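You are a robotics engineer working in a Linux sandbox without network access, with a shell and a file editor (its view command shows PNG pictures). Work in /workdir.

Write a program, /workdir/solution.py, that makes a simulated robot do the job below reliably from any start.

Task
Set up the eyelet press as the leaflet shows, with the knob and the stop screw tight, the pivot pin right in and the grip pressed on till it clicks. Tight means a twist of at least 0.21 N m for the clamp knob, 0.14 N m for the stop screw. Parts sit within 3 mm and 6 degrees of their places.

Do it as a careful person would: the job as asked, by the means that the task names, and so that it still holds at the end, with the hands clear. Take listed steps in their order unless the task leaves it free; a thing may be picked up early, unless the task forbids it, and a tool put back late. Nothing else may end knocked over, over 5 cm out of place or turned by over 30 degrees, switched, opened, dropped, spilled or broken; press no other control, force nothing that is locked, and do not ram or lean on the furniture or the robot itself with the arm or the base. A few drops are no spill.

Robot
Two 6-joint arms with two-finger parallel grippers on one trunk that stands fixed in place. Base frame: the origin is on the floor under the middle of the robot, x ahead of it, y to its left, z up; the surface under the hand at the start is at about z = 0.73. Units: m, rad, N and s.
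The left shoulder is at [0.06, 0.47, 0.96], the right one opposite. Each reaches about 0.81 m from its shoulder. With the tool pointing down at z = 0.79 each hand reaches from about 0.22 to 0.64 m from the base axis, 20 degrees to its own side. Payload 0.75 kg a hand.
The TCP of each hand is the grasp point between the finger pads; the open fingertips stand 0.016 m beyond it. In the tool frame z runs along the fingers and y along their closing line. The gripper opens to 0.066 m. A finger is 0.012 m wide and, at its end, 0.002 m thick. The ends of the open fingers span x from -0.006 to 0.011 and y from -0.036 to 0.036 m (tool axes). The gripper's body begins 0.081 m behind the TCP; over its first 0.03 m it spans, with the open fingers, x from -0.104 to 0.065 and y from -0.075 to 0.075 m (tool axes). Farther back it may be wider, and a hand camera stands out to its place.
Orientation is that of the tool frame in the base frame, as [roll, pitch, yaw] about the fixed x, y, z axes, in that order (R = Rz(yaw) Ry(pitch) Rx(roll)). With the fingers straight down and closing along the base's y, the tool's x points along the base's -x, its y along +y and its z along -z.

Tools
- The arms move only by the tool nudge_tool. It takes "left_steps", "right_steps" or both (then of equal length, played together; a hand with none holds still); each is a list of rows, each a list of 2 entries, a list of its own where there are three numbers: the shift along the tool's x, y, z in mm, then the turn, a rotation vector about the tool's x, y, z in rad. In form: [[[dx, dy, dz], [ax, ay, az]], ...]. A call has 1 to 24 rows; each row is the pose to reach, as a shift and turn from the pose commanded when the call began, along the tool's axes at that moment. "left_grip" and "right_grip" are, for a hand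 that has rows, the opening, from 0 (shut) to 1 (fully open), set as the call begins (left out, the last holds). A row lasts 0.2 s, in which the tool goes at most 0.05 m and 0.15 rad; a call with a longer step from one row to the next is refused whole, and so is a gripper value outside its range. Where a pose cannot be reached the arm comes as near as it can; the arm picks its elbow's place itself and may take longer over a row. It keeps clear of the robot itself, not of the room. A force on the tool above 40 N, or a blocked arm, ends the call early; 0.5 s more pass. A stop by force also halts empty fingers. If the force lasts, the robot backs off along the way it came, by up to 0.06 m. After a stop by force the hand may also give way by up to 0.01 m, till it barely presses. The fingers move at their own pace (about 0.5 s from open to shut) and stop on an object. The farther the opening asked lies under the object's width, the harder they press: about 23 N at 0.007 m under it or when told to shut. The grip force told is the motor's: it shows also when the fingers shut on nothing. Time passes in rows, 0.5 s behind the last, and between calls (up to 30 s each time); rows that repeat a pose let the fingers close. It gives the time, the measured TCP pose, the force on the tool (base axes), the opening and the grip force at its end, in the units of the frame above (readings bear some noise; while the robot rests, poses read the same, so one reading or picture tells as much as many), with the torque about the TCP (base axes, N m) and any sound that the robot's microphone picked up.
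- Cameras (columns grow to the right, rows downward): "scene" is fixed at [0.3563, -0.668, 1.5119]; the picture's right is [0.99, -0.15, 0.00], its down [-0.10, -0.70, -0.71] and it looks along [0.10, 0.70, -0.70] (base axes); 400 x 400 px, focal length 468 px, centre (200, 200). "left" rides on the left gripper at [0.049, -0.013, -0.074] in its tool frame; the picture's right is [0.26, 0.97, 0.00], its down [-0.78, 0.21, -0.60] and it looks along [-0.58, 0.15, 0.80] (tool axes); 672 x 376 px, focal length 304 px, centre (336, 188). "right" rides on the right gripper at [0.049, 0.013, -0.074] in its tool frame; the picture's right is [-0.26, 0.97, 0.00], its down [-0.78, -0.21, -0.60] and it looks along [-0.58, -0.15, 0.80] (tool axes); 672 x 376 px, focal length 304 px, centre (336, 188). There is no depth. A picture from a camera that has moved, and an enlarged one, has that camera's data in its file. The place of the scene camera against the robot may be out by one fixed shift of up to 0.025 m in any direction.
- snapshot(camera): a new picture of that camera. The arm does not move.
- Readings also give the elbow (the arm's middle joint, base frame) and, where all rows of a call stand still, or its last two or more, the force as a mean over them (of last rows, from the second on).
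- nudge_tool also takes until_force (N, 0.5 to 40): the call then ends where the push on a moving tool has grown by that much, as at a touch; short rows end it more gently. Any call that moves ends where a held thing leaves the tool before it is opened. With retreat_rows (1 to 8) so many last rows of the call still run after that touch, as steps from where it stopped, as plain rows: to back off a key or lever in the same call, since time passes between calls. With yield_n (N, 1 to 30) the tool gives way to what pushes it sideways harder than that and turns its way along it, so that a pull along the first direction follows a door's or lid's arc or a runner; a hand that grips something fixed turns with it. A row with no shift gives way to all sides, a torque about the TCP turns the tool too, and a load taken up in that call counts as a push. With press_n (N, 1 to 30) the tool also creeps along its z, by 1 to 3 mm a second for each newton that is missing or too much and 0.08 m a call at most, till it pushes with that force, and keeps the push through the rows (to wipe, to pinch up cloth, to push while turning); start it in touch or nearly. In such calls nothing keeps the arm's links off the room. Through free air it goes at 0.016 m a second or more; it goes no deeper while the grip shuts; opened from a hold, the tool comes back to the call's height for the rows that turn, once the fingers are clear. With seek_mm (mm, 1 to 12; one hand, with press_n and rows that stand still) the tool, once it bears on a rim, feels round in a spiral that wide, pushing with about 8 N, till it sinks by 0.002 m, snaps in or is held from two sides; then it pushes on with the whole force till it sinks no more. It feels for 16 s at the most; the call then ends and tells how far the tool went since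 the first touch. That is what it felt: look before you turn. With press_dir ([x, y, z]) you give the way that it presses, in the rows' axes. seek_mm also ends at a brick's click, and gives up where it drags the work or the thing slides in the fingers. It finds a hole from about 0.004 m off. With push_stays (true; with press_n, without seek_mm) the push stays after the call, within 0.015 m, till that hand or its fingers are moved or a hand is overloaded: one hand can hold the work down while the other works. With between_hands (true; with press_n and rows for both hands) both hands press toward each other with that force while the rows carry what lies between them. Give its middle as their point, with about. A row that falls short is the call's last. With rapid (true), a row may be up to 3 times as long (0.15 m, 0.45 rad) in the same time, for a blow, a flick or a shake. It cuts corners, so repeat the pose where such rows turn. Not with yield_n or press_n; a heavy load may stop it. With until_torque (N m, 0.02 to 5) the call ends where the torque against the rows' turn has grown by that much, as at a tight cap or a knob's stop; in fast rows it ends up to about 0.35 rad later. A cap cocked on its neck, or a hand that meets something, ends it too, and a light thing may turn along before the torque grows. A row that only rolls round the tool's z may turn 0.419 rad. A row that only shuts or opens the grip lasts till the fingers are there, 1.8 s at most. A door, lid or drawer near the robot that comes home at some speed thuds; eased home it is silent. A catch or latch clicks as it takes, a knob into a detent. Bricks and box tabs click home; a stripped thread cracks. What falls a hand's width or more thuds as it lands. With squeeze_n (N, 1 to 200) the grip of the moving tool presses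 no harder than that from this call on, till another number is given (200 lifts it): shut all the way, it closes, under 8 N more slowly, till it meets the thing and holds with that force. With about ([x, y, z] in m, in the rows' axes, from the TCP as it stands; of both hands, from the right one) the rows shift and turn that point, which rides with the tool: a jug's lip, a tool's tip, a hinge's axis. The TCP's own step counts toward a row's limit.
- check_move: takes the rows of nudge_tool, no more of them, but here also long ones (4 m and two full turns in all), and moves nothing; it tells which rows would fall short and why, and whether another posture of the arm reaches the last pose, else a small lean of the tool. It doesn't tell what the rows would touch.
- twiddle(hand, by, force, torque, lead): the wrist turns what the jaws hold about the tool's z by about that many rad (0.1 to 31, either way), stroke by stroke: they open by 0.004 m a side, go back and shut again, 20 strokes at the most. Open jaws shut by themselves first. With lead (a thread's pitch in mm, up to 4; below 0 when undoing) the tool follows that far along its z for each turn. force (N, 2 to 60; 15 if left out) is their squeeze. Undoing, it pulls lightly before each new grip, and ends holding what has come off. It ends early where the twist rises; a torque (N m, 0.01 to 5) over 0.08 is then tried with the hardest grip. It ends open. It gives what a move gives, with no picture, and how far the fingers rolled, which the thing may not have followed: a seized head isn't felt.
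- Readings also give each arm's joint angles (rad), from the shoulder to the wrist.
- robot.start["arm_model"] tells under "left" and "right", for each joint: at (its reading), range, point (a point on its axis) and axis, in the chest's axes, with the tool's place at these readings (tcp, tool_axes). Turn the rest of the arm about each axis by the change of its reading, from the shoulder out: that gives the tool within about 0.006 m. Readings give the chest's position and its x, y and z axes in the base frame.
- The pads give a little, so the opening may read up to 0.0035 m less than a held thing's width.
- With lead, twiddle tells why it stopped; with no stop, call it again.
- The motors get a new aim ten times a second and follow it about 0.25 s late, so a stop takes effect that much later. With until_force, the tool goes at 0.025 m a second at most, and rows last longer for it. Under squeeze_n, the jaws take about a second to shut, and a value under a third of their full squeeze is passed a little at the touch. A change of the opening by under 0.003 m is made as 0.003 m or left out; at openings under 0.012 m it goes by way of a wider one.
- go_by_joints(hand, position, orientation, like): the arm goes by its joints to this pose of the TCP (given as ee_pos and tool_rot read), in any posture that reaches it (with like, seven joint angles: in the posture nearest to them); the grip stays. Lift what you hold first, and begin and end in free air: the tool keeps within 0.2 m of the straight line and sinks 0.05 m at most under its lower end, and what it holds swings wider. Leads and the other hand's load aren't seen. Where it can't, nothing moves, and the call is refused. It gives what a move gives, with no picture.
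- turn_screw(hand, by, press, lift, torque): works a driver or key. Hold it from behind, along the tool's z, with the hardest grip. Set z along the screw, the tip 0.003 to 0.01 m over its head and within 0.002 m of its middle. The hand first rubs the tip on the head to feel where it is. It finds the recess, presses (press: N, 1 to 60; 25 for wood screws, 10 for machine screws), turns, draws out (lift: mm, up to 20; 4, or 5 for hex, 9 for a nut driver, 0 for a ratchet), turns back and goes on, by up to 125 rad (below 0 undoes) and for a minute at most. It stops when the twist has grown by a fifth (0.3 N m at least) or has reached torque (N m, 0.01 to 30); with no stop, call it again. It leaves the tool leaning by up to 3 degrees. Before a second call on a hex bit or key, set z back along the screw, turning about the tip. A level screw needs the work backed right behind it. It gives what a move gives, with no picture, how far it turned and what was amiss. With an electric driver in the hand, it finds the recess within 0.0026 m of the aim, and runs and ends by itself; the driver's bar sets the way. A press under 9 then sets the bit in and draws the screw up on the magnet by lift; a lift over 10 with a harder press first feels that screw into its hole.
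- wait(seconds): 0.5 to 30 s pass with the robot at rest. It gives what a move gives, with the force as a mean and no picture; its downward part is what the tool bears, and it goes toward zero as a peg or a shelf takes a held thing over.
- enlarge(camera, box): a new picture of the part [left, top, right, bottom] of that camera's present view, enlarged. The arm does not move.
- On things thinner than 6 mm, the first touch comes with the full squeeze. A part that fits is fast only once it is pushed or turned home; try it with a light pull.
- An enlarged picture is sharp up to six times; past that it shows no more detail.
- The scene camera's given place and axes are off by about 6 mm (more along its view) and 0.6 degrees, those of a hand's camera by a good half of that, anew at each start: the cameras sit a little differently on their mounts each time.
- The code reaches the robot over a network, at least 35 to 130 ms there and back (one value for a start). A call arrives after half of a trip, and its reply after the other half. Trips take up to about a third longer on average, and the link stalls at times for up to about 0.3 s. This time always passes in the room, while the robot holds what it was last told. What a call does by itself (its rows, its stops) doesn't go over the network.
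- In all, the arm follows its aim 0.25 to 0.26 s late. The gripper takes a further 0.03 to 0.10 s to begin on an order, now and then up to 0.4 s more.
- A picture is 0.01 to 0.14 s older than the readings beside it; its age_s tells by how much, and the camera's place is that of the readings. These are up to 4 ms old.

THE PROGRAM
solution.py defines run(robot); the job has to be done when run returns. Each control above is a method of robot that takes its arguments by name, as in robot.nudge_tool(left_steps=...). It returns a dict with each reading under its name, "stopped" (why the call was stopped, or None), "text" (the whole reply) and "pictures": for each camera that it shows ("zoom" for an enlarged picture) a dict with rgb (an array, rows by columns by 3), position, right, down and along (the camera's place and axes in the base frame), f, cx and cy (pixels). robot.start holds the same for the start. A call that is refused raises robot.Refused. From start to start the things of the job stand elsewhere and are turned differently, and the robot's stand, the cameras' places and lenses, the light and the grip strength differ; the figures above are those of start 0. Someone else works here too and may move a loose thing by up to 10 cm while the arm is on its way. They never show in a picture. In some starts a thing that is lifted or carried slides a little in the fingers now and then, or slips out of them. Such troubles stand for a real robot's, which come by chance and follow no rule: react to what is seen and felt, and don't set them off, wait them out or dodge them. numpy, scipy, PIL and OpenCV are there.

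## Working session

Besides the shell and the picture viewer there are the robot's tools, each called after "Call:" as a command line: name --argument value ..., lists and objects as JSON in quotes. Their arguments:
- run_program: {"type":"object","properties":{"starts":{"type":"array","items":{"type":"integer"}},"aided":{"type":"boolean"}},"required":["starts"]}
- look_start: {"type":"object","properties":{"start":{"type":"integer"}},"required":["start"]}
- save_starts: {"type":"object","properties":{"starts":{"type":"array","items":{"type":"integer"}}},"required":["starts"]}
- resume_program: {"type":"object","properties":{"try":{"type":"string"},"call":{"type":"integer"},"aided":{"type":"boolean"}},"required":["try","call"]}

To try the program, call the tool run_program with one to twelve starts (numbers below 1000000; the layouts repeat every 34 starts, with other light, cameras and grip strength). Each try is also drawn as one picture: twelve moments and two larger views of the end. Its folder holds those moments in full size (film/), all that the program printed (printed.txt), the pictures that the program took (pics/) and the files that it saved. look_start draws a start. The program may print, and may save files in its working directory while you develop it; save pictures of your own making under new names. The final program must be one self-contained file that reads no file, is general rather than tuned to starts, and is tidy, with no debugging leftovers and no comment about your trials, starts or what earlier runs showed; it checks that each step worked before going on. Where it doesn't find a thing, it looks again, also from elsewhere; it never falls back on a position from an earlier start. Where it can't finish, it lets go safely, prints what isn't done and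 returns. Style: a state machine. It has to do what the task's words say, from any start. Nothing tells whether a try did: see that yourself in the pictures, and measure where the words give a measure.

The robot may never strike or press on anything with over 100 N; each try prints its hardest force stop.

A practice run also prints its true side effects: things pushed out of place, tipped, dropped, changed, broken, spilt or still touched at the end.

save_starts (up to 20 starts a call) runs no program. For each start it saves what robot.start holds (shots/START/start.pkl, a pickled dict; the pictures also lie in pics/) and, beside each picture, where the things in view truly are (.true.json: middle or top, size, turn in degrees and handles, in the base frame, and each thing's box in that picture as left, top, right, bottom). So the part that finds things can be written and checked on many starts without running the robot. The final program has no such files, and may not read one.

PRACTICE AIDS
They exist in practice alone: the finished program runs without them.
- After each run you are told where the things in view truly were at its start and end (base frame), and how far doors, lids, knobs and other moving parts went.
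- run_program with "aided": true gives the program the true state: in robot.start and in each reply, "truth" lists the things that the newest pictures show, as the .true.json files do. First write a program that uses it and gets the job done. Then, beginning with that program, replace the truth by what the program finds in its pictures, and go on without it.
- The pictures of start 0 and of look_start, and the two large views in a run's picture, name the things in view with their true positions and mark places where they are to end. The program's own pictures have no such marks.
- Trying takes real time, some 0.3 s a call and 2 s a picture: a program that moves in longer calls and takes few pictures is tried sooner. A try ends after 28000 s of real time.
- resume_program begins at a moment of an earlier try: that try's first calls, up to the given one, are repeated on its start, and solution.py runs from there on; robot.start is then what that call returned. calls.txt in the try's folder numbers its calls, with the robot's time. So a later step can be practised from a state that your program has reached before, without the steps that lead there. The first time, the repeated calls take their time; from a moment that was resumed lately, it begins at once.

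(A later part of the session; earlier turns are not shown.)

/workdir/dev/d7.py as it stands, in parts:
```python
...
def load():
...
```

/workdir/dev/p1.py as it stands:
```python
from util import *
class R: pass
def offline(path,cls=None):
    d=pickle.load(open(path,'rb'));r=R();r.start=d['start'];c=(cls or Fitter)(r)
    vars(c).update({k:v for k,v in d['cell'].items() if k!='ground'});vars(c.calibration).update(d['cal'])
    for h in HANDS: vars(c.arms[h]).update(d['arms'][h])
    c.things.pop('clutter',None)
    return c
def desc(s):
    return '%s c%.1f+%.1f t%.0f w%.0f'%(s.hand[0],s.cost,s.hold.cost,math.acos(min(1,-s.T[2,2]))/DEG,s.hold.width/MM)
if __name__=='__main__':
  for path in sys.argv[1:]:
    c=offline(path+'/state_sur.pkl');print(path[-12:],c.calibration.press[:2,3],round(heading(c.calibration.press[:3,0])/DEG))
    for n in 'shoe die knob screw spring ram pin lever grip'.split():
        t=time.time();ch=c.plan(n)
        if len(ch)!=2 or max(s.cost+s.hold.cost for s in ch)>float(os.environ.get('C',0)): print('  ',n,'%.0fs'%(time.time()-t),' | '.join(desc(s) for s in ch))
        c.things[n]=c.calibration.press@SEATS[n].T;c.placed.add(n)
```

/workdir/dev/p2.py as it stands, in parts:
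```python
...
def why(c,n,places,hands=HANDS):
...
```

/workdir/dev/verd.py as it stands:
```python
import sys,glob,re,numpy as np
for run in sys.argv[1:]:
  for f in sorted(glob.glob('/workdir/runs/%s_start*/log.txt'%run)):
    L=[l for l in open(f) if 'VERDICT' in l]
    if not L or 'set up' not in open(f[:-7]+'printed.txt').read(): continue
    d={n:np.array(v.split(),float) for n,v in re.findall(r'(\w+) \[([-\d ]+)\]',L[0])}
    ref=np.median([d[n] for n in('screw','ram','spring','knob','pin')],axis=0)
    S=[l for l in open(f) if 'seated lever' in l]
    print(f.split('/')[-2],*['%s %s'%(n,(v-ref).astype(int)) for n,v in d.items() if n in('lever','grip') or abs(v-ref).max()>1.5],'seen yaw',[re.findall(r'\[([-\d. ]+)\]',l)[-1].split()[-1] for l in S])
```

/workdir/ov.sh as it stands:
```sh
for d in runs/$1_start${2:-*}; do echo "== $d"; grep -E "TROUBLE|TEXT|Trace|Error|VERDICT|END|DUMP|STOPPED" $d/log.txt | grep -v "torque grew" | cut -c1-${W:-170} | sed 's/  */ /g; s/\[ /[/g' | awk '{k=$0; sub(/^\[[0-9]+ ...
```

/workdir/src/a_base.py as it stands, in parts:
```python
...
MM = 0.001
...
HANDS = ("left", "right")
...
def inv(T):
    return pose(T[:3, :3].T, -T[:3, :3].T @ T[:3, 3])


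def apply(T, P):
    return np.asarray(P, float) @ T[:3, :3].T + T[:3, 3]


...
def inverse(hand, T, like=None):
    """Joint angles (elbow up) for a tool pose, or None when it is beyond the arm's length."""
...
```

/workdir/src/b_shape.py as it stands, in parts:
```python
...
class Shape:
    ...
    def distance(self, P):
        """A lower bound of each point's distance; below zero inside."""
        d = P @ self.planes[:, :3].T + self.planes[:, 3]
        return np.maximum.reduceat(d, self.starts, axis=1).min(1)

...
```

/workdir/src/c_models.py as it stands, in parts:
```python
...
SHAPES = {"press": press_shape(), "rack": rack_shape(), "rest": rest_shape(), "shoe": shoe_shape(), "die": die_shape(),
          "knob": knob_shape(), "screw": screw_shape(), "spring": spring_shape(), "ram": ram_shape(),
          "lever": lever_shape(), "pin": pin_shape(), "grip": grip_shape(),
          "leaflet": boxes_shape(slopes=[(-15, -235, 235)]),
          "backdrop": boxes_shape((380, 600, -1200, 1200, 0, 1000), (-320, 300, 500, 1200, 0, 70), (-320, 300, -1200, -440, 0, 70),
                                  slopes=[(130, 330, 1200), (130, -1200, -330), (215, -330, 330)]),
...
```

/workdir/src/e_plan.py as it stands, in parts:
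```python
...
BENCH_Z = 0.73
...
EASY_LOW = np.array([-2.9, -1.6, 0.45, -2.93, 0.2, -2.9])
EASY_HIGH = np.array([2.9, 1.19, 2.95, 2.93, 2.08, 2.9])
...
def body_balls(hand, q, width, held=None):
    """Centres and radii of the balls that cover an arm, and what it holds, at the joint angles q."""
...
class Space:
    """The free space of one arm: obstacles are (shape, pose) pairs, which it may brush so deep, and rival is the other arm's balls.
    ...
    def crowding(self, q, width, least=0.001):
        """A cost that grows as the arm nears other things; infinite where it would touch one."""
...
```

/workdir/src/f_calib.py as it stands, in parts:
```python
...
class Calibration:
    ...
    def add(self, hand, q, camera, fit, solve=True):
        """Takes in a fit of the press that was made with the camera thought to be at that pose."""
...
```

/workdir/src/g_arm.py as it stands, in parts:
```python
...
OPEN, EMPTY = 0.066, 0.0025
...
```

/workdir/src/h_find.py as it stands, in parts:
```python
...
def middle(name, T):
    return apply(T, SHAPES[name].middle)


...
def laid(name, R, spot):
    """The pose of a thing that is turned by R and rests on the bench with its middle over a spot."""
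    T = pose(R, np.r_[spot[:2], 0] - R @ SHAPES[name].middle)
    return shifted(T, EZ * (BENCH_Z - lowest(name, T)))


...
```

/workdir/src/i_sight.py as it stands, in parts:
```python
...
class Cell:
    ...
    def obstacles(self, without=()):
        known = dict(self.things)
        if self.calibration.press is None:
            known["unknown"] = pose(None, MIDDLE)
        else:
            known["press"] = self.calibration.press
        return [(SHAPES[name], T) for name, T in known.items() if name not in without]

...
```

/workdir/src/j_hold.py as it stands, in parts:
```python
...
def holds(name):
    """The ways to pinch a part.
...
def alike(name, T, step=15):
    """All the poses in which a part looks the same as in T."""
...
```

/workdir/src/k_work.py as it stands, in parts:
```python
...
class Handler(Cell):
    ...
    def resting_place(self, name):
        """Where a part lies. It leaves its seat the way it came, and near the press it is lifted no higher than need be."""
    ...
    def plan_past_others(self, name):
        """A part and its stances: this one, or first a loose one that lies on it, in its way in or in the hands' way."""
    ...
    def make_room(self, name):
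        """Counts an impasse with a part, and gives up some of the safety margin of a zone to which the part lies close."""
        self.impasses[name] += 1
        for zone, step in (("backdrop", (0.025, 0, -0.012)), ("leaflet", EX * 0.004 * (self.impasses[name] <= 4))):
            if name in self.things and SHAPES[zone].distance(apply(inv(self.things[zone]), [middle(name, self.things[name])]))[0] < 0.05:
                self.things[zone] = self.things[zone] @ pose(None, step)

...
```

View /workdir/runs/082_start327/film.png

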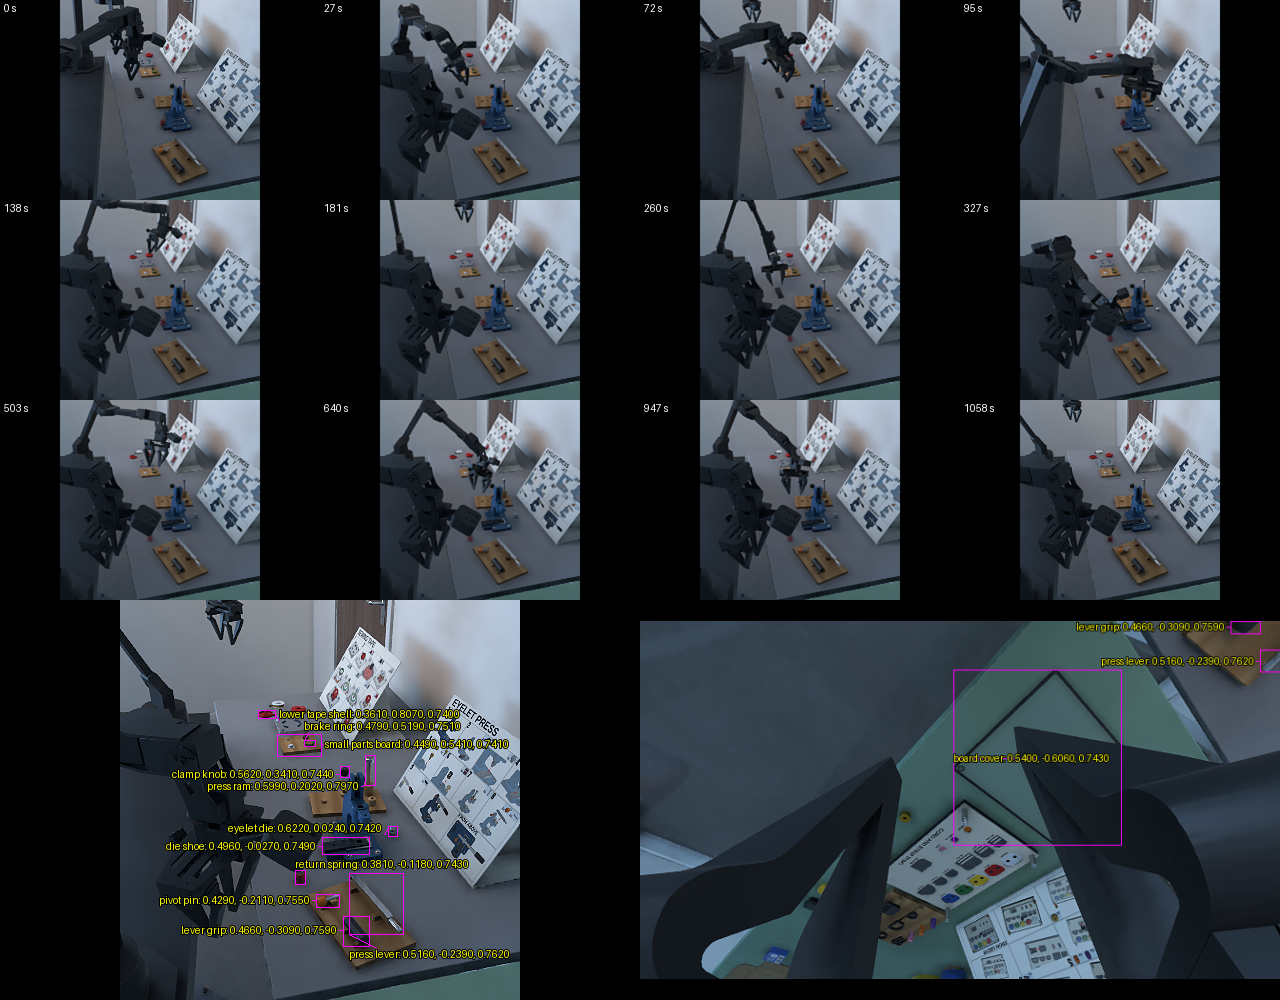

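```bash
cd /workdir; cat src/j_hold.py; cat dev/q7.py; sed -n 1,60p dev/p2.py
```

```text
# --------------------------------------------------------- choosing a grasp

class Seat:
    """A part's place in the press's frame, what it goes into and which way, and where (mm before the place) it does so."""

    def __init__(self, host, R, place, way, entry, rim, release=0, hands=HANDS, dip=0):
        self.host, self.T, self.way, self.hands = host, pose(R, np.multiply(place, MM)), unit(way), hands
        self.entry, self.rim, self.release, self.dip = entry * MM, rim * MM, release * MM, dip * DEG

    def before(self, frame, distance):
        return frame @ shifted(self.T, -self.way * distance)

    def offered(self, frame, distance):
        """The pose in which the part is carried so far before its place; the lever goes in nose down, clear of the ram."""
        P = self.before(frame, distance)
        return turned(P, -frame[:3, 0] * self.dip, P[:3, 3])


NOTCH = 7.5
FORWARD = rot(-EZ * 90 * DEG) @ LEVEL
SEATS = {"shoe": Seat("press", None, (0.4, 0, 14.3), EX, 58.5, 53.4), "die": Seat("shoe", None, (0.4, 0, 14.2), -EZ, 13.3, 9.8, 1),
         "knob": Seat("shoe", None, (-59.85, 0, 5.6), -EZ, 22, 18, 15.5), "screw": Seat("press", None, (0, -38, 111), -EZ, 13, 9, 5.2),
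         "spring": Seat("press", None, (0, 0, 120), -EZ, 7, 3), "ram": Seat("press", None, (0, 0, 46), -EZ, 106, 100),
         "lever": Seat("press", FORWARD, (0, 44, 164), (0, 1, -0.17), 29, 24, hands=["right"], dip=3),
         "pin": Seat("press", rot(EZ * math.pi) @ LEVEL, (14.5, 44, 164), EX, 33, 29, 8, hands=["left"]),
         "grip": Seat("lever", FORWARD, (0, -95.5, 164), EY, 38, 33.3, 18.5)}
# Where each part may be pinched: how far along it (mm), its width there (mm), and the cost of that choice.
PINCHES = {"shoe": [(-50, 29.8, 0), (-60, 29.8, 2), (-35, 29.8, 0), (-20, 29.8, 1)],
           "die": [(15, 22, 0), (17.5, 22, 0.5), (12, 22, 1.5), (4, 12.3, 4)],
           "knob": [(32.5, 27.2, 0), (35.5, 27.2, 1.5), (29, 27.2, 2), (11, 5.4, 7)],
           "screw": [(28, 21.2, 0), (31, 21.2, 2), (12.5, 10.5, 5)], "spring": [(17, 21.5, 0)],
           "ram": [(105, 26, 0), (70, 13.9, 4)], "lever": [(78, 12.1, 0), (92, 12.1, 3), (82, 15.3, 1), (95, 15.3, 2)],
           "pin": [(39.5, 17.8, 0), (43, 17.8, 1.5)], "grip": [(31, 21.3, 0), (42, 21.3, 2)]}
REARS = {"shoe": pose(rot(-EY * 90 * DEG), (-0.086, 0, 0.005)), "pin": pose(None, (0, 0, 0.047)), "grip": pose(None, (0, 0, 0.064))}
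END_ON = {"shoe": 0, "spring": 0, "die": 1, "lever": 20}
ODD_LEANS = {"shoe": (-15, -5, 5, 15), "die": (-55, 55)}
DEPTHS = {"shoe": (13,), "lever": (7, 11.5, 13.5)}
FINGERTIP, RAKE_RUN_UP = np.array([2, 0, 16.5]) * MM, 0.014


class Hold:
    """A way to hold a part: the part's pose G in the tool's frame, and its width between the fingers.

    A hold that is only planned has to leave some leeway, since it will come out a little differently.
    """

    def __init__(self, G, width, cost=0.0, firm=False, planned=True):
        self.G, self.width, self.cost, self.firm = G, width, cost, firm
        self.slack, self.least = (0.0, 0.001) if planned else (-0.05, -0.0003)


@lru_cache(maxsize=None)
def holds(name):
    """The ways to pinch a part.

    They cost more if the hand's camera misses the leading end or sees it end on, or if a finger comes close to a head.
    """
    found = []
    for (along, width, cost), lean in itertools.product(PINCHES[name], [*range(-170, 171, 10), *ODD_LEANS.get(name, ())]):
        for depth, yaw in itertools.product(DEPTHS.get(name, (7, 11.5)), (0,) if name in TURNED else (0, math.pi)):
            R, pinch = tool_axes(yaw, lean * DEG), np.array([0, 0, along], float)
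            if name == "lever":
                R = rot(EZ * 90 * DEG * (width > 13)) @ LEVEL @ R
            if name == "shoe":
                pinch = np.array([along, 0, 3.5 * math.cos(lean * DEG) + 5.6 * abs(math.sin(lean * DEG)) + 2.9])
            G = inv(pose(R, (pinch - R @ (2.2, 0, depth)) * MM))
            balls = hand_balls("left", round(width) + 2)
            centres, radii = apply(inv(G), balls[:, :3]), balls[:, 3] - 0.0025 * (balls[:, 3] > 0.0025)
            clear, well_clear = ((SHAPES[name].distance(centres + EZ * d) > radii).all() for d in (0, 0.0025))
            if clear and (name in TURNED or abs(lean) <= 70):
                tip = apply(inv(CAMERA["left"]), G[:3, 3] + G[:3, 0] * 0.02 * (name == "shoe"))
                aspect = math.acos(abs(unit(PINCH - CAMERA["left"][:3, 3]) @ G[:3, 2])) / DEG
                blind = 4 * (abs(tip[1]) > 0.55 * tip[2]) + np.interp(aspect, (12, 25), (END_ON.get(name, 5), 0))
                ideal = 70 if name in ("pin", "grip") else 0
                awkward = 2 * (not well_clear) + 0.2 * (depth - 7) + ((abs(lean) - ideal) / 70) ** 2
                if blind < 12:
                    found.append(Hold(G, width * MM, cost + blind + awkward, cost == 0 and depth == 7 and abs(lean) <= 70))
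    return found


def flipped(T):
    """The spring's pose, end for end."""
    return T @ pose(rot(EX * math.pi), (0, 0, 0.026))


def alike(name, T, step=15):
    """All the poses in which a part looks the same as in T."""
    if name not in TURNED:
        return [T] + [spun(T, math.pi)] * (name == "lever")
    R = rot(EZ * heading(T[:3, 2])) @ rot(EY * math.acos(np.clip(T[2, 2], -1, 1)))
    poses = [pose(R @ rot(EZ * spin * DEG), T[:3, 3]) for spin in np.arange(0, 360, step)]
    return poses + [flipped(P) for P in poses if name == "spring"]


def matched(name, T, like):
    """Of the poses in which a part looks the same as in T, the one nearest to another."""
    if name not in TURNED:
        return min(alike(name, T), key=lambda P: norm(gap(P, like)[1]))
    if name == "spring" and T[:3, 2] @ like[:3, 2] < 0:
        T = flipped(T)
    return pose(rot(swing(like[:3, 2], T[:3, 2])) @ like[:3, :3], T[:3, 3])


def squared(name, G):
    """A round part's pose in the tool's frame, spun so that its y lies along the fingers' closing line."""
    x = unit(np.cross(EY, G[:3, 2]))
    return pose(np.c_[x, np.cross(G[:3, 2], x), G[:3, 2]], G[:3, 3]) if name in TURNED else G


class Place:
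    """A pose P of a part, the shifts by which it gets clear, the hands that may serve it and how far their jaws may slant.

    A part that is let go there comes to rest at the place that it settles to. The rival is where the other arm will be.
    The rolls are the angles by which closing jaws may turn the part about its length, and turn is how far it is to be screwed in.
    """

    def __init__(self, P, exits, hands=HANDS, slant=0.1, seated=False, goal=False, settles=None, rival=None, rolls=(0,), turn=0):
        self.P, self.exits, self.hands, self.slant, self.rival, self.rolls = P, exits, hands, slant, rival, rolls
        self.seated, self.goal, self.settles, self.turn = seated, goal or seated, settles or self, turn


class Stance:
    """The tool's pose T where a hand takes a part from a place or leaves it there."""

    def __init__(self, hand, hold, T, place, roll=0.0):
        self.hand, self.hold, self.T, self.place, self.roll = hand, hold, T, place, roll
        self.q = inverse(hand, T)
        self.cost = strain(self.q, hold.slack) + (0 if place.seated else 8 * T[2, 1] ** 2) + 60 * roll ** 2
        self.checked, self.opening, self.back = False, OPEN, EZ

    def screwed(self, angle):
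        """The stance after the part has been turned clockwise."""
        return Stance(self.hand, self.hold, turned(self.T, -EZ * angle, self.place.P[:3, 3]), self.place)

    def passage(self, space, shifts, width):
        """The worst cost met when the tool is shifted so."""
        worst, last, slack = 0.0, self.q, self.hold.slack
        for d in shifts:
            q = inverse(self.hand, shifted(self.T, d))
            if not comfortable(q, slack) or np.abs(q - last).max() > 0.8:
                return math.inf
            worst, last = max(worst, space.crowding(q, width, self.hold.least) + strain(q, slack) - strain(self.q, slack)), q
            if worst == math.inf:
                break
        return worst

    def blinded(self, space, name):
        """Whether a thing hides the part from the hand's camera while it is held before its seat."""
        T = shifted(self.T, self.place.exits[0])
        return any(shape.hides(apply(back @ T, [PINCH]), apply(back @ T, CAMERA[self.hand][:3, 3]), 0).any()
                   for shape, back, _ in space.obstacles if shape is SHAPES[name])

    def check(self, space):
        """Adds the cost of nearby things, and settles how wide the fingers open and how the empty hand comes and goes."""
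        self.checked, space = True, copy.copy(space)
        space.rival, space.unbrushed = space.rival or self.place.rival, self.place.seated and SHAPES["press"]
        extra, self.opening = min((space.crowding(self.q, self.hold.width + play, self.hold.least) + cost, self.hold.width + play)
                                  for play, cost in ((0.02, 0), (0.012, 0.5), (0.007, 2)))
        if extra < math.inf:
            ways = [(-self.T[:3, 2], 0), (unit(EZ - self.T[:3, 1] * self.T[2, 1]), 0.7)]
            coming, self.back = min(((self.passage(space, np.outer((0.012, 0.03, 0.06), way), self.opening) + cost, way)
                                     for way, cost in ways), key=lambda option: option[0])
            stops = [np.zeros(3)] + self.place.exits
            shifts = [d for a, b in zip(stops, stops[1:]) for d in np.linspace(a, b, int(norm(b - a) / 0.025) + 2)]
            extra += (coming + self.passage(space, shifts, self.hold.width)) / 2
            if self.place.seated and self.place.exits:
                extra += 4 * self.blinded(space, "press") + 10 * self.blinded(space, "knob")
            if self.place.turn:
                extra += self.screwed(self.place.turn).passage(space, stops[:1], self.opening) / 2
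        self.cost += extra
        if self.place.seated:
            self.cost += max(self.cost - 5, 0)


def cheapest_chain(name, places, spaces, held=None):
    """The cost and the stances, taking and leaving by turns, that bring a part from the first place, or a hand, to a goal.

    Stances are checked against the surroundings only when they come into question.
    """
    grips = [held] * bool(held) + [(hand, hold) for hand in spaces for hold in holds(name)]
    table = {}
    for i, place in enumerate(places):
        poses = np.array([spun(A, roll) for A in alike(name, place.P) for roll in place.rolls])
        for k, (hand, hold) in enumerate(grips):
            served = hand in place.hands and (place.settles is place or hold.width < 0.014)
            tools = poses[:len(poses) * served] @ inv(hold.G)
            slant = max(place.slant, 0.8 if held and k == 0 else 0)
            fit = np.flatnonzero((tools[:, 2, 2] < (0.2 if place.seated else -0.3)) & (np.abs(tools[:, 2, 1]) < slant))
            table[i, k] = sorted((Stance(hand, hold, tools[n], place, place.rolls[n % len(place.rolls)]) for n in fit),
                                 key=lambda stance: stance.cost)
    onward = np.array([math.inf if place.goal else 0 for place in places])
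    source = [places.index(place.settles) for place in places]
    costs = np.array([[table[i, k][0].cost if table[i, k] else math.inf for k in range(len(grips))] for i in range(len(places))])
    fees = np.array([hold.cost + 7 for _, hold in grips])
    while True:
        in_hand = [np.r_[0, np.full(len(grips) - 1, math.inf)] if held else costs[0] + fees]
        lying = [(in_hand[0] + costs).min(1)]
        for _ in range(3):
            in_hand.append(((lying[-1] + onward)[:, None] + costs[source]).min(0) + fees)
            lying.append((in_hand[-1] + costs).min(1))
        total, moves, place = min((lying[n][i], n, i) for n in range(4) for i in np.flatnonzero(onward))
        if total == math.inf:
            return total, []
        cells = []
        for n in range(moves, -1, -1):
            k = (in_hand[n] + costs[place]).argmin()
            cells.append((place, k))
            place = (lying[n - 1] + onward + costs[source, k]).argmin() if n else 0
            cells += [(source[place], k)] * bool(n or not held)
        cell = next((cell for cell in cells[-1:] + cells if not table[cell][0].checked), None)
        if cell is None:
            return total, [table[cell][0] for cell in cells[::-1]]
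        table[cell][0].check(spaces[grips[cell[1]][0]])
        table[cell].sort(key=lambda stance: stance.cost)
        costs[cell] = table[cell][0].cost


def best_sweep(name, P, spaces):
    """The stances, in clockwise order, of the longest easy stroke that turns a part which stands at P."""
    best = (math.inf, [])
    for hand, hold in [(hand, hold) for hand in spaces for hold in holds(name) if hold.firm]:
        ring = [Stance(hand, hold, A @ inv(hold.G), Place(P, [], seated=True)) for A in alike(name, P, NOTCH)[::-1]]
        costs = [s.cost + spaces[hand].crowding(s.q, hold.width + 0.012) if s.cost < best[0] else math.inf for s in ring]
        for first in range(len(ring)):
            worst = costs[first]
            for n in range(1, 19):
                last, worst = (first + n) % len(ring), max(worst, costs[(first + n) % len(ring)])
                if worst == math.inf or np.abs(ring[last].q - ring[last - 1].q).max() > 0.5:
                    break
                cost = worst + 4 * (1 + hold.G[2, 2]) + 70 / n
                if cost < best[0]:
                    best = (cost, (ring * 2)[first:first + n + 1])
    return best[1]


def best_poke(name, P, spaces):
    """The easiest stance in which shut fingertips bear on the rear end of a part that sits at P."""
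    rear, options = P @ REARS[name], []
    place = Place(rear, [rear[:3, 2] * 0.015], seated=True)
    for hand, lean in itertools.product(spaces, range(-60, 61, 15)):
        R = tool_axes(0, lean * DEG)
        tip = np.array([2.6 + 4.9 * np.sign(lean), 0, 16.2]) * MM
        hold = Hold(inv(pose(R, -R @ tip)), 0)
        for stance in [Stance(hand, hold, A @ inv(hold.G), place) for A in alike("pin", rear)]:
            if stance.cost < math.inf:
                cost = stance.cost + stance.passage(spaces[hand], [np.zeros(3)] + place.exits, 0) + 2 * (lean / 60) ** 2
                options += [(-cost, stance)] * bool(cost < math.inf)
    return next(iter(best_of(options, 1)), None)


def best_grasp(name, P, exits, spaces):
    """The cost and the stance of the easiest way to grip a part that is at P, or none."""
    cost, chain = cheapest_chain(name, [Place(P, exits, slant=0.78, goal=goal) for goal in (False, True)], spaces)
    return cost, next(iter(chain), None)


def best_rake(name, P, shift, spaces):
    """The easiest stance from which shut fingertips can push a part that lies at P along the bench by a shift."""
    shape, options = SHAPES[name], []
    line = np.r_[middle(name, P)[:2], lowest(name, P) + 0.0055] - np.outer(np.arange(0, 0.12, 0.002), unit(shift))
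    behind = line[np.flatnonzero(shape.distance(apply(inv(P), line)) < RAKE_RUN_UP)[-1]]
    place, hold = Place(P, [shift + unit(shift) * RAKE_RUN_UP]), Hold(None, 0)
    for hand, space in spaces.items():
        whole = copy.copy(space)
        whole.obstacles = space.obstacles + [(shape, inv(P), middle(name, P))]
        for yaw, tilt, roll in itertools.product(range(0, 360, 15), range(10, 71, 10), range(0, 360, 30)):
            R = tool_axes(yaw * DEG, tilt * DEG) @ rot(EZ * roll * DEG)
            stance = Stance(hand, hold, pose(R, behind - R @ FINGERTIP), place)
            if stance.cost < min([20] + [-score for score, _ in options]):
                stance.cost += stance.passage(whole, np.outer((0, 0.015, 0.035), -R[:, 2]), 0) + 100 * norm(behind - line[0])
                stance.cost += stance.passage(space, np.outer((0.3, 0.6, 1), place.exits[0]), 0)
                options += [(-stance.cost, stance)] * bool(stance.cost < math.inf)
    return next(iter(best_of(options, 1)), None)
from p2 import *
c=offline('../runs/'+sys.argv[1]+'/state_%s.pkl'%sys.argv[3],Job);n=sys.argv[2]
for p in list(SEATS)[:list(SEATS).index(n)]:
    c.things[p]=c.calibration.press@SEATS[p].T;c.placed.add(p)
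c.impasses.clear()
print('in leaflet frame',apply(inv(c.things['leaflet']),apply(c.things[n],SHAPES[n].P)).max(0)/MM)
for k in range(6):
    t=time.time();m,ch=c.plan_past_others(n);print(c.impasses[n],m,'%.0fs'%(time.time()-t),' | '.join(desc(s) for s in ch))
    if ch and len(sys.argv)<5: break
    c.make_room(n)
if len(sys.argv)>4:
    def ap(*a): raise SystemExit('approach after %.0f s'%(time.time()-t))
    c.approach=ap;t=time.time();print(c.rake(n),time.time()-t)
from p1 import *
import collections
def why(c,n,places,hands=HANDS):
    names={id(v):k for k,v in SHAPES.items()}
    for h in hands:
        sp=Space(h,c.obstacles((n,)),OPEN);cnt=collections.Counter()
        for pl in places:
          for H in holds(n):
            for A in alike(n,pl.P):
                T=A@inv(H.G)
                if T[2,2]>(.2 if pl.seated else -.3) or abs(T[2,1])>pl.slant: continue
                s=Stance(h,H,T,pl);w=round(H.width/MM)
                if s.q is None: cnt[w,'far']+=1;continue
                if s.cost==math.inf: cnt[w,'q3' if s.q[2]<.5 else 'q5' if abs(s.q[4])<.25 else 'lim%d'%np.argmax(np.maximum(EASY_LOW-s.q,s.q-EASY_HIGH))]+=1;continue
                if sp.crowding(s.q,H.width+.007)==math.inf:
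                    B,r=body_balls(h,s.q,H.width+.007);g={'bench':(B[:,2]-r).min()-BENCH_Z,'stand':(off_stand(B)-r).min()-.005}
                    for sh,back,_ in sp.obstacles: g[names[id(sh)]]=(sh.distance(apply(back,B))-r).min()
                    cnt[w,min(g,key=g.get)]+=1;continue
                s.check(sp);cnt[w,'ok' if s.cost<math.inf else 'passage']+=1
        print('     ',n,h,dict(cnt))
```

```bash
cd /workdir; cat src/e_plan.py | sed -n 1,130p; grep -n "def on_workplace" -A6 src/*.py; cd dev; cat > q10.py <<'E'
from p2 import *
c=offline('../runs/082_start327/state_end.pkl',Job);n='die'
print(c.things[n], c.calibration.press)
for k,T in c.things.items(): print(k,T[:3,3].round(3))
why(c,n,[c.resting_place(n)])
E
python q10.py
```

```text
# ---------------------------------------------------------------- planning

BENCH_Z = 0.73
STAND_X, STAND_Z = 0.18, 0.835
STAND = (boxes_shape((-200, STAND_X / MM, -600, 600, 0, STAND_Z / MM)), UPRIGHT)
EASY_LOW = np.array([-2.9, -1.6, 0.45, -2.93, 0.2, -2.9])
EASY_HIGH = np.array([2.9, 1.19, 2.95, 2.93, 2.08, 2.9])
LEVERS = np.array([0.5, 0.55, 0.45, 0.28, 0.3, 0.28])
CAMERA = {"left": pose(rot(np.array([-31.15, -23.99, 72.43]) * DEG), (0.0478, -0.0132, -0.0745)),
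          "right": pose(rot(np.array([-25.67, -33.39, 100.78]) * DEG), (0.0483, 0.0124, -0.0753))}


@lru_cache(maxsize=64)
def hand_balls(hand, width_mm):
    """Rows (x, y, z, radius) in the tool's axes that cover the gripper."""
    balls = []
    for z in (16.5, 13, 9, 4, -2, -9, -17, -27, -38, -50, -62, -75):
        back, front = np.interp(z, (-75, -51, 16.5), (-24, -27, -3.3)), np.interp(z, (-75, -50, -38, 16.5), (22, 27, 18, 7))
        inner, outer = 0.09 * (16.5 - z), np.interp(z, (-60, -41, -26, 16.5), (27.5, 25.5, 20, 1.6))
        for x in np.linspace(back, front, 3 if z > -5 else 5):
            balls += [(x, side * (width_mm / 2 + y), z, np.clip((2 - z) / 11, 0, 3.5)) for y in (inner, outer) for side in (1, -1)]
    balls += [(x * (19 if abs(y) < 50 else 9), y, -94, 15) for x in (-1, 1) for y in range(-63, 64, 18)]
    balls += [(-10, 0, z, 33) for z in (-122, -145, -170)] + [(0, 0, -198, 36), (-48, 0, -127, 17)]
    balls += [(x, y, z, 13) for x, z in ((-98, -108), (-103, -119), (-86, -115), (-73, -126)) for y in (-12, 0, 12)]
    balls += [(53, 14 * SIDE[hand], -83, 14), (36, 12 * SIDE[hand], -90, 9), (-31, 0, -96, 12)]
    return np.array(balls) * MM


def body_balls(hand, q, width, held=None):
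    """Centres and radii of the balls that cover an arm, and what it holds, at the joint angles q."""
    points, _, T = joint_frames(hand, q)
    balls = hand_balls(hand, round(width / MM))
    if held is not None:
        balls = np.vstack([balls, np.c_[held, np.zeros(len(held))]])
    limbs = np.vstack([np.linspace(points[2], points[4], 9)[1:], np.linspace(points[1], points[2], 6)[2:]])
    return np.vstack([apply(T, balls[:, :3]), limbs]), np.r_[balls[:, 3], np.full(len(limbs), 0.04)]


def off_stand(P):
    """Distance of an arm's balls from the stand, whose plate juts over the bench, and, but for the upper arm's, from the arms' feet."""
    feet = np.maximum(np.hypot(P[:, 0] - 0.06, np.abs(P[:, 1]) - 0.47) - 0.075, P[:, 2] - 0.97)
    feet[-4:] = 1
    beneath = np.minimum(P[:, 0] - STAND_X + 0.035, STAND_Z - 0.065 - P[:, 2])
    beyond = P[:, ::2] - (STAND_X, STAND_Z)
    plate = np.where(beyond.min(1) > 0, np.hypot(*beyond.T), beyond.max(1))
    return np.minimum(np.maximum(plate, beneath), feet)


def strain(q, slack=0.0):
    """A cost that grows as a posture nears the ends of the arm's range."""
    if not comfortable(q, slack):
        return math.inf
    excess = np.maximum([q[1] - 1, 0.95 - q[2], q[2] - 2.6, 0.6 - q[4], q[4] - 1.8, abs(q[3]) - 2.2, abs(q[5]) - 2.5], 0)
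    return 8 * excess @ excess + 220 * max(0.65 + 3 * slack - q[2], 0) ** 2 + 0.3 * q[3] ** 2 + 0.05 * q[5] ** 2


def comfortable(q, slack=0.0):
    """Whether a posture keeps off the joint limits, the stretched elbow and the straight wrist."""
    return q is not None and (q > EASY_LOW + slack).all() and (q < EASY_HIGH - slack).all()


class Space:
    """The free space of one arm: obstacles are (shape, pose) pairs, which it may brush so deep, and rival is the other arm's balls.

    Routes keep the tool, as seen from above, on the negative side of each line (a, b, c) of the fence.
    """

    def __init__(self, hand, obstacles, width, held=None, rival=None, brush=0.0):
        self.hand, self.width, self.held, self.rival, self.brush, self.unbrushed = hand, width, held, rival, brush, None
        self.obstacles, self.fence = [(shape, inv(T), apply(T, shape.middle)) for shape, T in obstacles], np.zeros((0, 3))

    def room(self, q, width=None):
        """The smallest gap between the arm and anything else."""
        P, r = body_balls(self.hand, q, self.width if width is None else width, self.held)
        least = min((P[:, 2] - r).min() - BENCH_Z, (off_stand(P) - r).min(), 0.06)
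        for shape, back, middle in self.obstacles:
            near = np.linalg.norm(P - middle, axis=1) - r < shape.radius + max(least, 0)
            if near.any():
                least = min(least, (shape.distance(apply(back, P[near])) - r[near]).min())
        if self.rival is not None:
            least = min(least, (cdist(P, self.rival[0]) - r[:, None] - self.rival[1]).min() - 0.008)
        return least

    def crowding(self, q, width, least=0.001):
        """A cost that grows as the arm nears other things; infinite where it would touch one."""
        P, r = body_balls(self.hand, q, width)
        gaps = [P[:, 2] - r - BENCH_Z, off_stand(P) - r - 0.005]
        if min(g.min() for g in gaps) < least:
            return math.inf
        for shape, back, middle in self.obstacles:
            near = np.linalg.norm(P - middle, axis=1) - r < shape.radius + 0.012
            if near.any():
                gaps.append(np.ones(len(P)))
                gaps[-1][near] = shape.distance(apply(back, P[near])) - r[near] + self.brush * (shape is not self.unbrushed)
        if self.rival is not None:
            gaps.append((cdist(P, self.rival[0]) - self.rival[1]).min(1) - r - 0.008)
        gaps = np.array(gaps)
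        gaps = np.r_[gaps[:, r < 0.005].min(1), gaps[:, r >= 0.005].min(1) / 2]
        return np.exp(-gaps / 0.0025).sum() * 4 if gaps.min() > least else math.inf

    def trespass(self, q):
        return self.fence @ np.r_[forward(self.hand, q)[:2, 3], 1] if len(self.fence) else np.zeros(0)

    def free(self, q, margin):
        return (self.trespass(q) < 0.01).all() and self.room(q) > margin

    def passable(self, a, b, margin):
        n = int(np.abs((b - a) * [0.6, 0.6, 0.5, 0.2, 0.25, 0.12]).sum() / 0.015) + 2
        order = sorted(range(1, n), key=lambda i: -(i & -i))
        return all(self.free(a + (b - a) * i / n, margin) for i in order)

    def raised(self, q, height):
        """A posture above q, drawn toward the shoulder as far as the arm's length demands."""
        T = forward(self.hand, q)
        inward = unit((SHOULDER[self.hand] - T[:3, 3]) * [1, 1, 0])
        for draw in (0, 0.04, 0.08, 0.15):
            above = inverse(self.hand, shifted(T, EZ * height + inward * draw))
            if comfortable(above) and np.abs(above - q).max() < 1.5:
                return above
        return q - [0, 2 * height, 0, 0, 0, 0]

    def escape(self, q, margin):
        """Postures that lead from q by short steps to where there is more room."""
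        path = [q]
        while len(path) < 8 and (room := self.room(path[-1])) < 1.3 * margin:
            T, options = forward(self.hand, path[-1]), []
            for d in itertools.product((-1, 0, 1), (-1, 0, 1), (1, 0)):
                step, beyond = (inverse(self.hand, shifted(T, unit(d) * length)) for length in (0.01, 0.03))
src/h_find.py:61:def on_workplace(P):
src/h_find.py-62-    """Which points, in the press's frame, lie on the stretch of bench that belongs to this job."""
src/h_find.py-63-    return (P[..., 0] > -0.31) & (P[..., 0] < 0.19) & (P[..., 1] > -0.37) & (P[..., 1] < 0.5)
src/h_find.py-64-
src/h_find.py-65-
src/h_find.py-66-def best_of(scored, n):
src/h_find.py-67-    return [item[1] for item in sorted(scored, key=lambda item: -item[0])[:n]]
[[-0.31 -0.94  0.12  0.62]
 [-0.86  0.34  0.39  0.02]
 [-0.41  0.01 -0.91  0.75]
 [ 0.    0.    0.    1.  ]] [[ 1.   -0.1   0.    0.53]
 [ 0.1   1.    0.   -0.03]
 [ 0.    0.    1.    0.73]
 [ 0.    0.    0.    1.  ]]
backdrop [ 0.53 -0.03  0.73]
leaflet [ 0.71 -0.01  0.73]
rest [ 0.48 -0.26  0.73]
lever [ 0.49 -0.16  0.76]
pin [ 0.45 -0.2   0.76]
grip [ 0.45 -0.28  0.76]
rack [0.54 0.17 0.73]
ram [0.6  0.2  0.74]
screw [0.58 0.08 0.73]
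knob [0.57 0.36 0.74]
spring [ 0.38 -0.12  0.73]
shoe [ 0.53 -0.03  0.74]
die [0.62 0.02 0.75]
      die left {(22, 'far'): 1703, (22, 'lim1'): 139, (22, 'q3'): 16, (22, 'press'): 12, (22, 'q5'): 20, (22, 'lim5'): 10, (22, 'lim3'): 5, (22, 'rack'): 3}
      die right {(22, 'far'): 1762, (22, 'q3'): 35, (22, 'lim1'): 78, (22, 'q5'): 33}
```

```bash
cd /workdir/dev; cat > q10.py <<'E'
from p2 import *
import pickle,glob
c=offline('../runs/082_start327/state_end.pkl',Job);n='die'
f=glob.glob('../shots/*/start.pkl')[0]
S=pickle.load(open(f,'rb'))
for j in S['arm_model']['left']['joints'] if 'joints' in S['arm_model']['left'] else []: print(j['range'],j['at'])
pl=c.resting_place(n);out=[]
for h in HANDS:
    sp=Space(h,c.obstacles((n,)),OPEN)
    for H in holds(n):
        for A in alike(n,pl.P):
            T=A@inv(H.G)
            if T[2,2]>0 or abs(T[2,1])>pl.slant: continue
            q=inverse(h,T)
            if q is None: continue
            v=np.maximum(EASY_LOW-q,q-EASY_HIGH)
            cr=sp.crowding(q,H.width+.007)
            if cr<math.inf: out.append((v.max(),h,int(v.argmax()),q.round(2),T[:3,2].round(2),round(cr,1),H.cost))
out.sort(key=lambda o:o[0])
for o in out[:25]: print(o)
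E
python q10.py
```

```text
(no output)
```

```bash
cd /workdir/dev; cat > q10.py <<'E'
from p2 import *
import pickle,glob
c=offline('../runs/082_start327/state_end.pkl',Job);n='die'
f=glob.glob('../shots/*/start.pkl')[0]
S=pickle.load(open(f,'rb'))
m=S['arm_model']['left'];print(type(m), [ (j.get('range')) for j in (m if isinstance(m,list) else m.get('joints',m.values())) if isinstance(j,dict)])
names={id(v):k for k,v in SHAPES.items()}
pl=c.resting_place(n);out=[]
for h in HANDS:
    sp=Space(h,c.obstacles((n,)),OPEN)
    for H in holds(n):
        for A in alike(n,pl.P):
            T=A@inv(H.G)
            if T[2,2]>0 or abs(T[2,1])>pl.slant: continue
            q=inverse(h,T)
            if q is None: continue
            v=np.maximum(EASY_LOW-q,q-EASY_HIGH)
            B,r=body_balls(h,q,H.width+.007);g={'bench':(B[:,2]-r).min()-BENCH_Z}
            for sh,back,_ in sp.obstacles: g[names[id(sh)]]=(sh.distance(apply(back,B))-r).min()
            w=min(g,key=g.get)
            out.append((max(v.max(),0)*0.1+max(-g[w],0),round(v.max(),2),h,int(v.argmax()),q.round(2),T[:3,2].round(2),w,round(g[w]/MM,1)))
out.sort(key=lambda o:o[0])
for o in out[:14]: print(o[1:])
E
python q10.py
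```

```text
<class 'dict'> []
(np.float64(0.01), 'left', 1, array([ 0.57,  1.2 ,  1.01,  1.9 ,  0.4 , -2.45]), array([ 0.49, -0.75, -0.44]), 'press', np.float64(-10.3))
(np.float64(0.01), 'left', 1, array([ 0.56,  1.2 ,  1.  ,  1.9 ,  0.41, -2.45]), array([ 0.49, -0.75, -0.44]), 'rack', np.float64(-11.0))
(np.float64(0.02), 'left', 1, array([ 0.56,  1.21,  1.  ,  1.91,  0.41, -2.46]), array([ 0.49, -0.75, -0.44]), 'bench', np.float64(-12.7))
(np.float64(0.12), 'left', 1, array([ 0.53,  1.31,  0.6 ,  0.87,  0.69, -1.5 ]), array([ 0.26, -0.72, -0.64]), 'ram', np.float64(-2.6))
(np.float64(0.03), 'left', 1, array([ 0.57,  1.22,  0.97,  1.87,  0.4 , -2.42]), array([ 0.49, -0.75, -0.44]), 'press', np.float64(-12.6))
(np.float64(0.03), 'left', 1, array([ 0.57,  1.22,  0.97,  1.86,  0.4 , -2.41]), array([ 0.49, -0.75, -0.44]), 'press', np.float64(-13.5))
(np.float64(-0.01), 'left', 1, array([0.59, 1.18, 0.96, 1.28, 0.28, 1.31]), array([ 0.49, -0.65, -0.58]), 'rack', np.float64(-17.5))
(np.float64(0.13), 'left', 1, array([ 0.53,  1.32,  0.6 ,  0.88,  0.69, -1.51]), array([ 0.26, -0.72, -0.64]), 'ram', np.float64(-5.4))
(np.float64(-0.02), 'left', 1, array([0.59, 1.17, 0.96, 1.27, 0.28, 1.32]), array([ 0.49, -0.65, -0.58]), 'rack', np.float64(-18.2))
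(np.float64(-0.02), 'left', 1, array([0.6 , 1.17, 0.96, 1.26, 0.28, 1.34]), array([ 0.49, -0.65, -0.58]), 'rack', np.float64(-18.3))
(np.float64(0.04), 'left', 1, array([ 0.57,  1.23,  0.97,  1.87,  0.4 , -2.42]), array([ 0.49, -0.75, -0.44]), 'bench', np.float64(-14.7))
(np.float64(-0.01), 'left', 1, array([ 0.6 ,  1.18,  0.95,  1.24,  0.28, -1.79]), array([ 0.49, -0.65, -0.58]), 'press', np.float64(-19.1))
(np.float64(0.15), 'left', 1, array([ 0.54,  1.34,  0.55,  0.85,  0.7 , -1.47]), array([ 0.26, -0.72, -0.64]), 'ram', np.float64(-4.5))
(np.float64(-0.02), 'left', 1, array([ 0.6 ,  1.17,  0.95,  1.23,  0.28, -1.78]), array([ 0.49, -0.65, -0.58]), 'press', np.float64(-19.8))
```

```bash
cd /workdir; grep -n -i "die" runs/082_start327/log.txt | cut -c1-170 | head -30; cat runs/082_start327/printed.txt | tail -5 | cut -c1-300
```

```text
38:[56] try die 0.729 338 0.996 False False False [642.88  68.78 741.61] 0.00565
47:[65] try die 0.703 346 0.997 False False False [643.49  69.45 742.75] 1.11
49:[65] record die 0.703 [644.14  69.12 741.63] [ 0. -0.  1.] -1.17
122:[147] STATE fetching die
123:[147] PLAN die l c6.9+0.8 t40 | l c0.7+0.8 t40 | r c1.2+2.0 t55 | r c4.8+2.0 t55
124:[149]   in sight die 0
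125:[150] MOVED die by [-26.48 -46.73   0.  ] tilt 0 157 since 149
126:[150]   in sight die 0
127:[151]   ways die [np.float64(0.14), np.float64(0.19)]
128:[151] try die 0.431 338 0.999 False False False [664.83  66.69 743.48] 0.844
129:[151] TROUBLE the die is not where it was 
130:[151] STATE recovering die
131:[152] STATE choosing die
137:[157] STATE searching die
138:[160] try die 0.191 373 0.984 False False False [625.02  48.43 741.06] 0.322
139:[163] try die 0.655 314 0.994 False False False [620.29  20.93 743.73] 1.64
140:[165] try die 0.739 315 0.995 False False False [620.93  21.46 743.67] 1.57
141:[165] record die 0.739 [621.63  20.77 742.16] [ 0.12  0.39 -0.91] -1.57
142:[165] STATE choosing die
143:[165] STATE fetching die
144:[165] PLAN die 
145:[165] STATE making_room die
146:[165] TROUBLE there is no way to handle the die 
147:[165] STATE recovering die
148:[165] STATE choosing die
154:[169] STATE fetching die
155:[169] PLAN die 
156:[169] STATE making_room die
157:[169] TROUBLE there is no way to handle the die 
158:[169] STATE recovering die
Trouble while fitting the die: the die is not where it was
Trouble while fitting the die: there is no way to handle the die
Not fitted, or not confirmed: die, knob, screw, spring, ram, lever, pin, grip
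```

```bash
cd /workdir; W=125 bash ov.sh 082 325 | tail -30; W=125 bash ov.sh 082 322 | tail; python dev/verd.py 082
```

```text
== runs/082_start325
[74] DUMP sur real 174 robot 84
[77] TROUBLE the shoe is not where it was 
[80] TROUBLE there is no way to handle the shoe 
   (x2)
[103] STOPPED nudge_tool stopped in row 4 (right hand): the held thing left the tool; the commanded pose is now the measured 
[105] TROUBLE the right arm was stopped: the held thing left the tool 
[138] STOPPED nudge_tool stopped in row 7 (right hand): the held thing left the tool; the commanded pose is now the measured 
[140] TROUBLE the right arm was stopped: the held thing left the tool 
[202] STOPPED nudge_tool stopped in row 22 (right hand): the held thing left the tool; the commanded pose is now the measured
[202] TEXT ['heard: thud']
[204] TROUBLE the right arm was stopped: the held thing left the tool 
[305] TROUBLE the die was not found 
[327] TROUBLE the die is not in its seat 
[459] TROUBLE the die was not found 
[479] TROUBLE the die is not in its seat 
[602] TROUBLE the die was not found 
[622] TROUBLE the die is not in its seat 
[1325] TEXT ['heard: snap']
[1392] VERDICT shoe [-3 0 -1] die [-3 0 -1] knob [-3 0 -1] screw [-3 0 0] spring [-3 0 -1] ram [-3 -1 -1] lever [-3 -1 
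[1392] END t 3210.3 {'shoe': 8.25, 'die': 13.75, 'knob': 0.5, 'screw': 0.25, 'spring': 0.25, 'ram': 0.25, 'lever': 0.75, 'gri
[1392] DUMP end real 2560 robot 1892
== runs/082_start322
[76] DUMP sur real 168 robot 81
[115] STOPPED nudge_tool stopped in row 10 (left hand): the held thing left the tool; the commanded pose is now the measured 
[117] TROUBLE the left arm was stopped: the held thing left the tool 
[725] TEXT ['heard: snap']
[805] VERDICT shoe [1 0 0] die [0 0 0] knob [1 0 0] screw [1 1 0] spring [0 0 0] ram [1 1 0] lever [0 -1 0] pin [0 0 0] gri
[805] END t 2119.8 {'shoe': 2.0, 'die': 0.25, 'knob': 0.25, 'screw': 0.25, 'spring': 0.25, 'ram': 0.25, 'lever': 0.75, 'grip'
[805] DUMP end real 1546 robot 1283
082_start318 lever [-1 -1  0] grip [-1  0 -2] seen yaw ['2.15', '-0.83', '0.11', '-1.64', '-1.18', '-1.49']
082_start319 lever [ 0 -1  0] grip [ 2  0 -1] seen yaw ['-1.32', '0.93', '-0.12', '1.64', '0.15']
082_start320 lever [ 0 -1  0] grip [ 0 -1 -2] seen yaw ['1.62', '-0.74', '-2.21', '1.73', '-0.25']
082_start321 lever [ 0 -1  0] grip [ 0  0 -1] seen yaw ['1.27', '0.02', '-0.74', '-0.59', '-0.04', '1.97', '0.01']
082_start322 lever [-1 -1  0] grip [-1  0 -1] seen yaw ['0.33', '-0.52', '-0.37', '-0.49', '1.48']
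082_start323 lever [ 0 -1  0] grip [-1 -1 -2] seen yaw ['2.2', '-2.05', '-2.1', '0.28']
082_start324 lever [ 1 -2  0] grip [ 1 -1 -1] seen yaw ['-0.45', '-1.58', '0.37', '0.61', '-1.65']
082_start325 lever [ 0 -1  0] grip [ 0  0 -1] seen yaw ['-2.08', '0.57', '1.59', '-2.33', '-0.19']
082_start326 lever [ 0 -1  0] grip [ 0 -1 -2] seen yaw ['-1.2', '0.72', '-0.08', '-2.22', '-0.19']
082_start328 lever [ 0 -1  0] grip [ 0  0 -1] seen yaw ['-0.39', '2.08', '0.1', '2.17']
082_start329 lever [1 0 0] grip [ 2  0 -1] seen yaw ['0.52', '-1.16', '1.26', '0.09', '0.21', '-0.27']
```

```bash
cd /workdir; sed -n 140,200p runs/082_start327/log.txt | cut -c1-150; ls runs/082_start327/dbg | tail -50 | tr '\n' ' '; cd dev; cat > q10.py <<'E'
from p2 import *
c=offline('../runs/082_start327/state_end.pkl',Job);n='die'
c.things[n]=laid(n,np.eye(3),np.array([.622,.024,.74]));print(middle(n,c.things[n]))
c.placed.add('shoe')
c.impasses.clear()
why(c,n,[c.resting_place(n)])
for k in range(3):
    t=time.time();m,ch=c.plan_past_others(n);print(c.impasses[n],m,'%.0fs'%(time.time()-t),' | '.join(desc(s) for s in ch))
    if ch: break
    c.make_room(n)
E
python q10.py
```

```text
[165] try die 0.739 315 0.995 False False False [620.93  21.46 743.67] 1.57
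[165] record die 0.739 [621.63  20.77 742.16] [ 0.12  0.39 -0.91] -1.57
[165] STATE choosing die
[165] STATE fetching die
[165] PLAN die 
[165] STATE making_room die
[165] TROUBLE there is no way to handle the die 
[165] STATE recovering die
[165] STATE choosing die
[165] STATE checking shoe
[169] press left 0.734 602 [ 0.05 -0.16  0.04]
[169] seated shoe 0.83 635 0.83 5 [ 0.19 -0.12 -0.42] [ 0.05  0.06 -0.  ] 0.769
[169] TRUE shoe [-31.43   3.72  18.97] yaw -84 tilt 0 
[169] STATE choosing shoe
[169] STATE fetching die
[169] PLAN die 
[169] STATE making_room die
[169] TROUBLE there is no way to handle the die 
[169] STATE recovering die
[169] STATE choosing die
[169] STATE checking shoe
[172] press left 0.705 639 [ 0.21 -0.13 -0.24]
[172] seated shoe 0.811 631 0.811 5 [ 0.14 -0.08 -0.41] [-0.05  0.08  0.  ] 0.791
[172] TRUE shoe [-31.43   3.79  18.92] yaw -84 tilt 0 
[172] STATE choosing shoe
[172] STATE fetching die
[172] PLAN die 
[172] STATE making_room die
[172] TROUBLE there is no way to handle the die 
[172] STATE recovering die
[172] STATE choosing die
[172] STATE checking shoe
[175] press left 0.763 588 [-0.01  0.38 -0.04]
[175] seated shoe 0.819 620 0.819 5 [ 0.16 -0.07 -0.27] [-0.04  0.04  0.  ] 0.761
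[175] TRUE shoe [-31.43   3.83  18.9 ] yaw -84 tilt 0 
[175] STATE choosing shoe
[175] STATE fetching die
[175] PLAN die 
[175] STATE making_room die
[175] TROUBLE there is no way to handle the die 
[175] STATE recovering die
[175] STATE choosing die
[175] STATE checking shoe
[179] press left 0.698 869 [0.26 0.08 0.7 ]
[179] seated shoe 0.87 494 0.87 5 [ 0.28  0.   -0.13] [-0.05  0.02  0.  ] 0.772
[179] TRUE shoe [-31.44   3.87  18.89] yaw -84 tilt 0 
[179] STATE choosing shoe
[179] STATE fetching die
[179] PLAN die 
[179] STATE making_room die
[179] TROUBLE there is no way to handle the die 
[179] STATE recovering die
[179] STATE choosing die
[179] STATE checking shoe
[183] press left 0.754 828 [0.48 0.28 0.63]
[183] seated shoe 0.825 614 0.825 5 [ 0.34 -0.03 -0.28] [ 0.06  0.04 -0.  ] 0.771
[183] TRUE shoe [-31.4    3.86  18.9 ] yaw -84 tilt 0 
[183] STATE choosing shoe
[183] STATE fetching die
[183] PLAN die 
[183] STATE making_room die
0062_019_knob_try.jpg 0063_020_screw_try.jpg 0065_021_die_conf.jpg 0067_022_screw_conf.jpg 0070_023_shoe_conf.jpg 0072_024_survey.jpg 0073_025_knob_try.jpg 0075_026_knob_conf.jpg 0078_027_survey.jpg 0079_028_spring_try.jpg 0084_029_spring_conf.jpg 0086_030_sharp_spring.jpg 0088_031_sharp_spring.jpg 0097_032_held_spring.jpg 0100_033_held_spring.jpg 0106_034_sharp_spring.jpg 0111_035_sharp_shoe.jpg 0113_036_sharp_shoe.jpg 0118_037_held_shoe.jpg 0125_038_held_shoe.jpg 0127_039_held_shoe.jpg 0127_040_near_press.jpg 0127_041_near_shoe.jpg 0147_042_seated_shoe.jpg 0151_043_sharp_die.jpg 0157_044_seated_shoe.jpg 0160_045_die_conf.jpg 0162_046_survey.jpg 0163_047_die_try.jpg 0165_048_die_conf.jpg 0169_049_seated_shoe.jpg 0172_050_seated_shoe.jpg 0175_051_seated_shoe.jpg 0179_052_seated_shoe.jpg 0183_053_seated_shoe.jpg 0186_054_seated_shoe.jpg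 0190_055_seated_shoe.jpg 0193_056_seated_shoe.jpg 0196_057_seated_shoe.jpg 0199_058_seated_shoe.jpg 0202_059_seated_shoe.jpg 0205_060_seated_shoe.jpg 0208_061_seated_shoe.jpg 0211_062_seated_shoe.jpg 0214_063_seated_shoe.jpg 0217_064_seated_shoe.jpg 0220_065_seated_shoe.jpg 0224_066_seated_shoe.jpg 0228_067_seated_shoe.jpg 0232_068_seated_shoe.jpg [0.62 0.02 0.74]
      die left {(22, 'far'): 2118, (22, 'lim1'): 197, (22, 'bench'): 7, (22, 'q5'): 42, (22, 'press'): 40, (22, 'q3'): 42, (22, 'rack'): 2}
      die right {(22, 'far'): 2279, (22, 'lim1'): 98, (22, 'q3'): 32, (22, 'q5'): 39}
0 die 16s 
1 die 17s 
2 die 17s 
```

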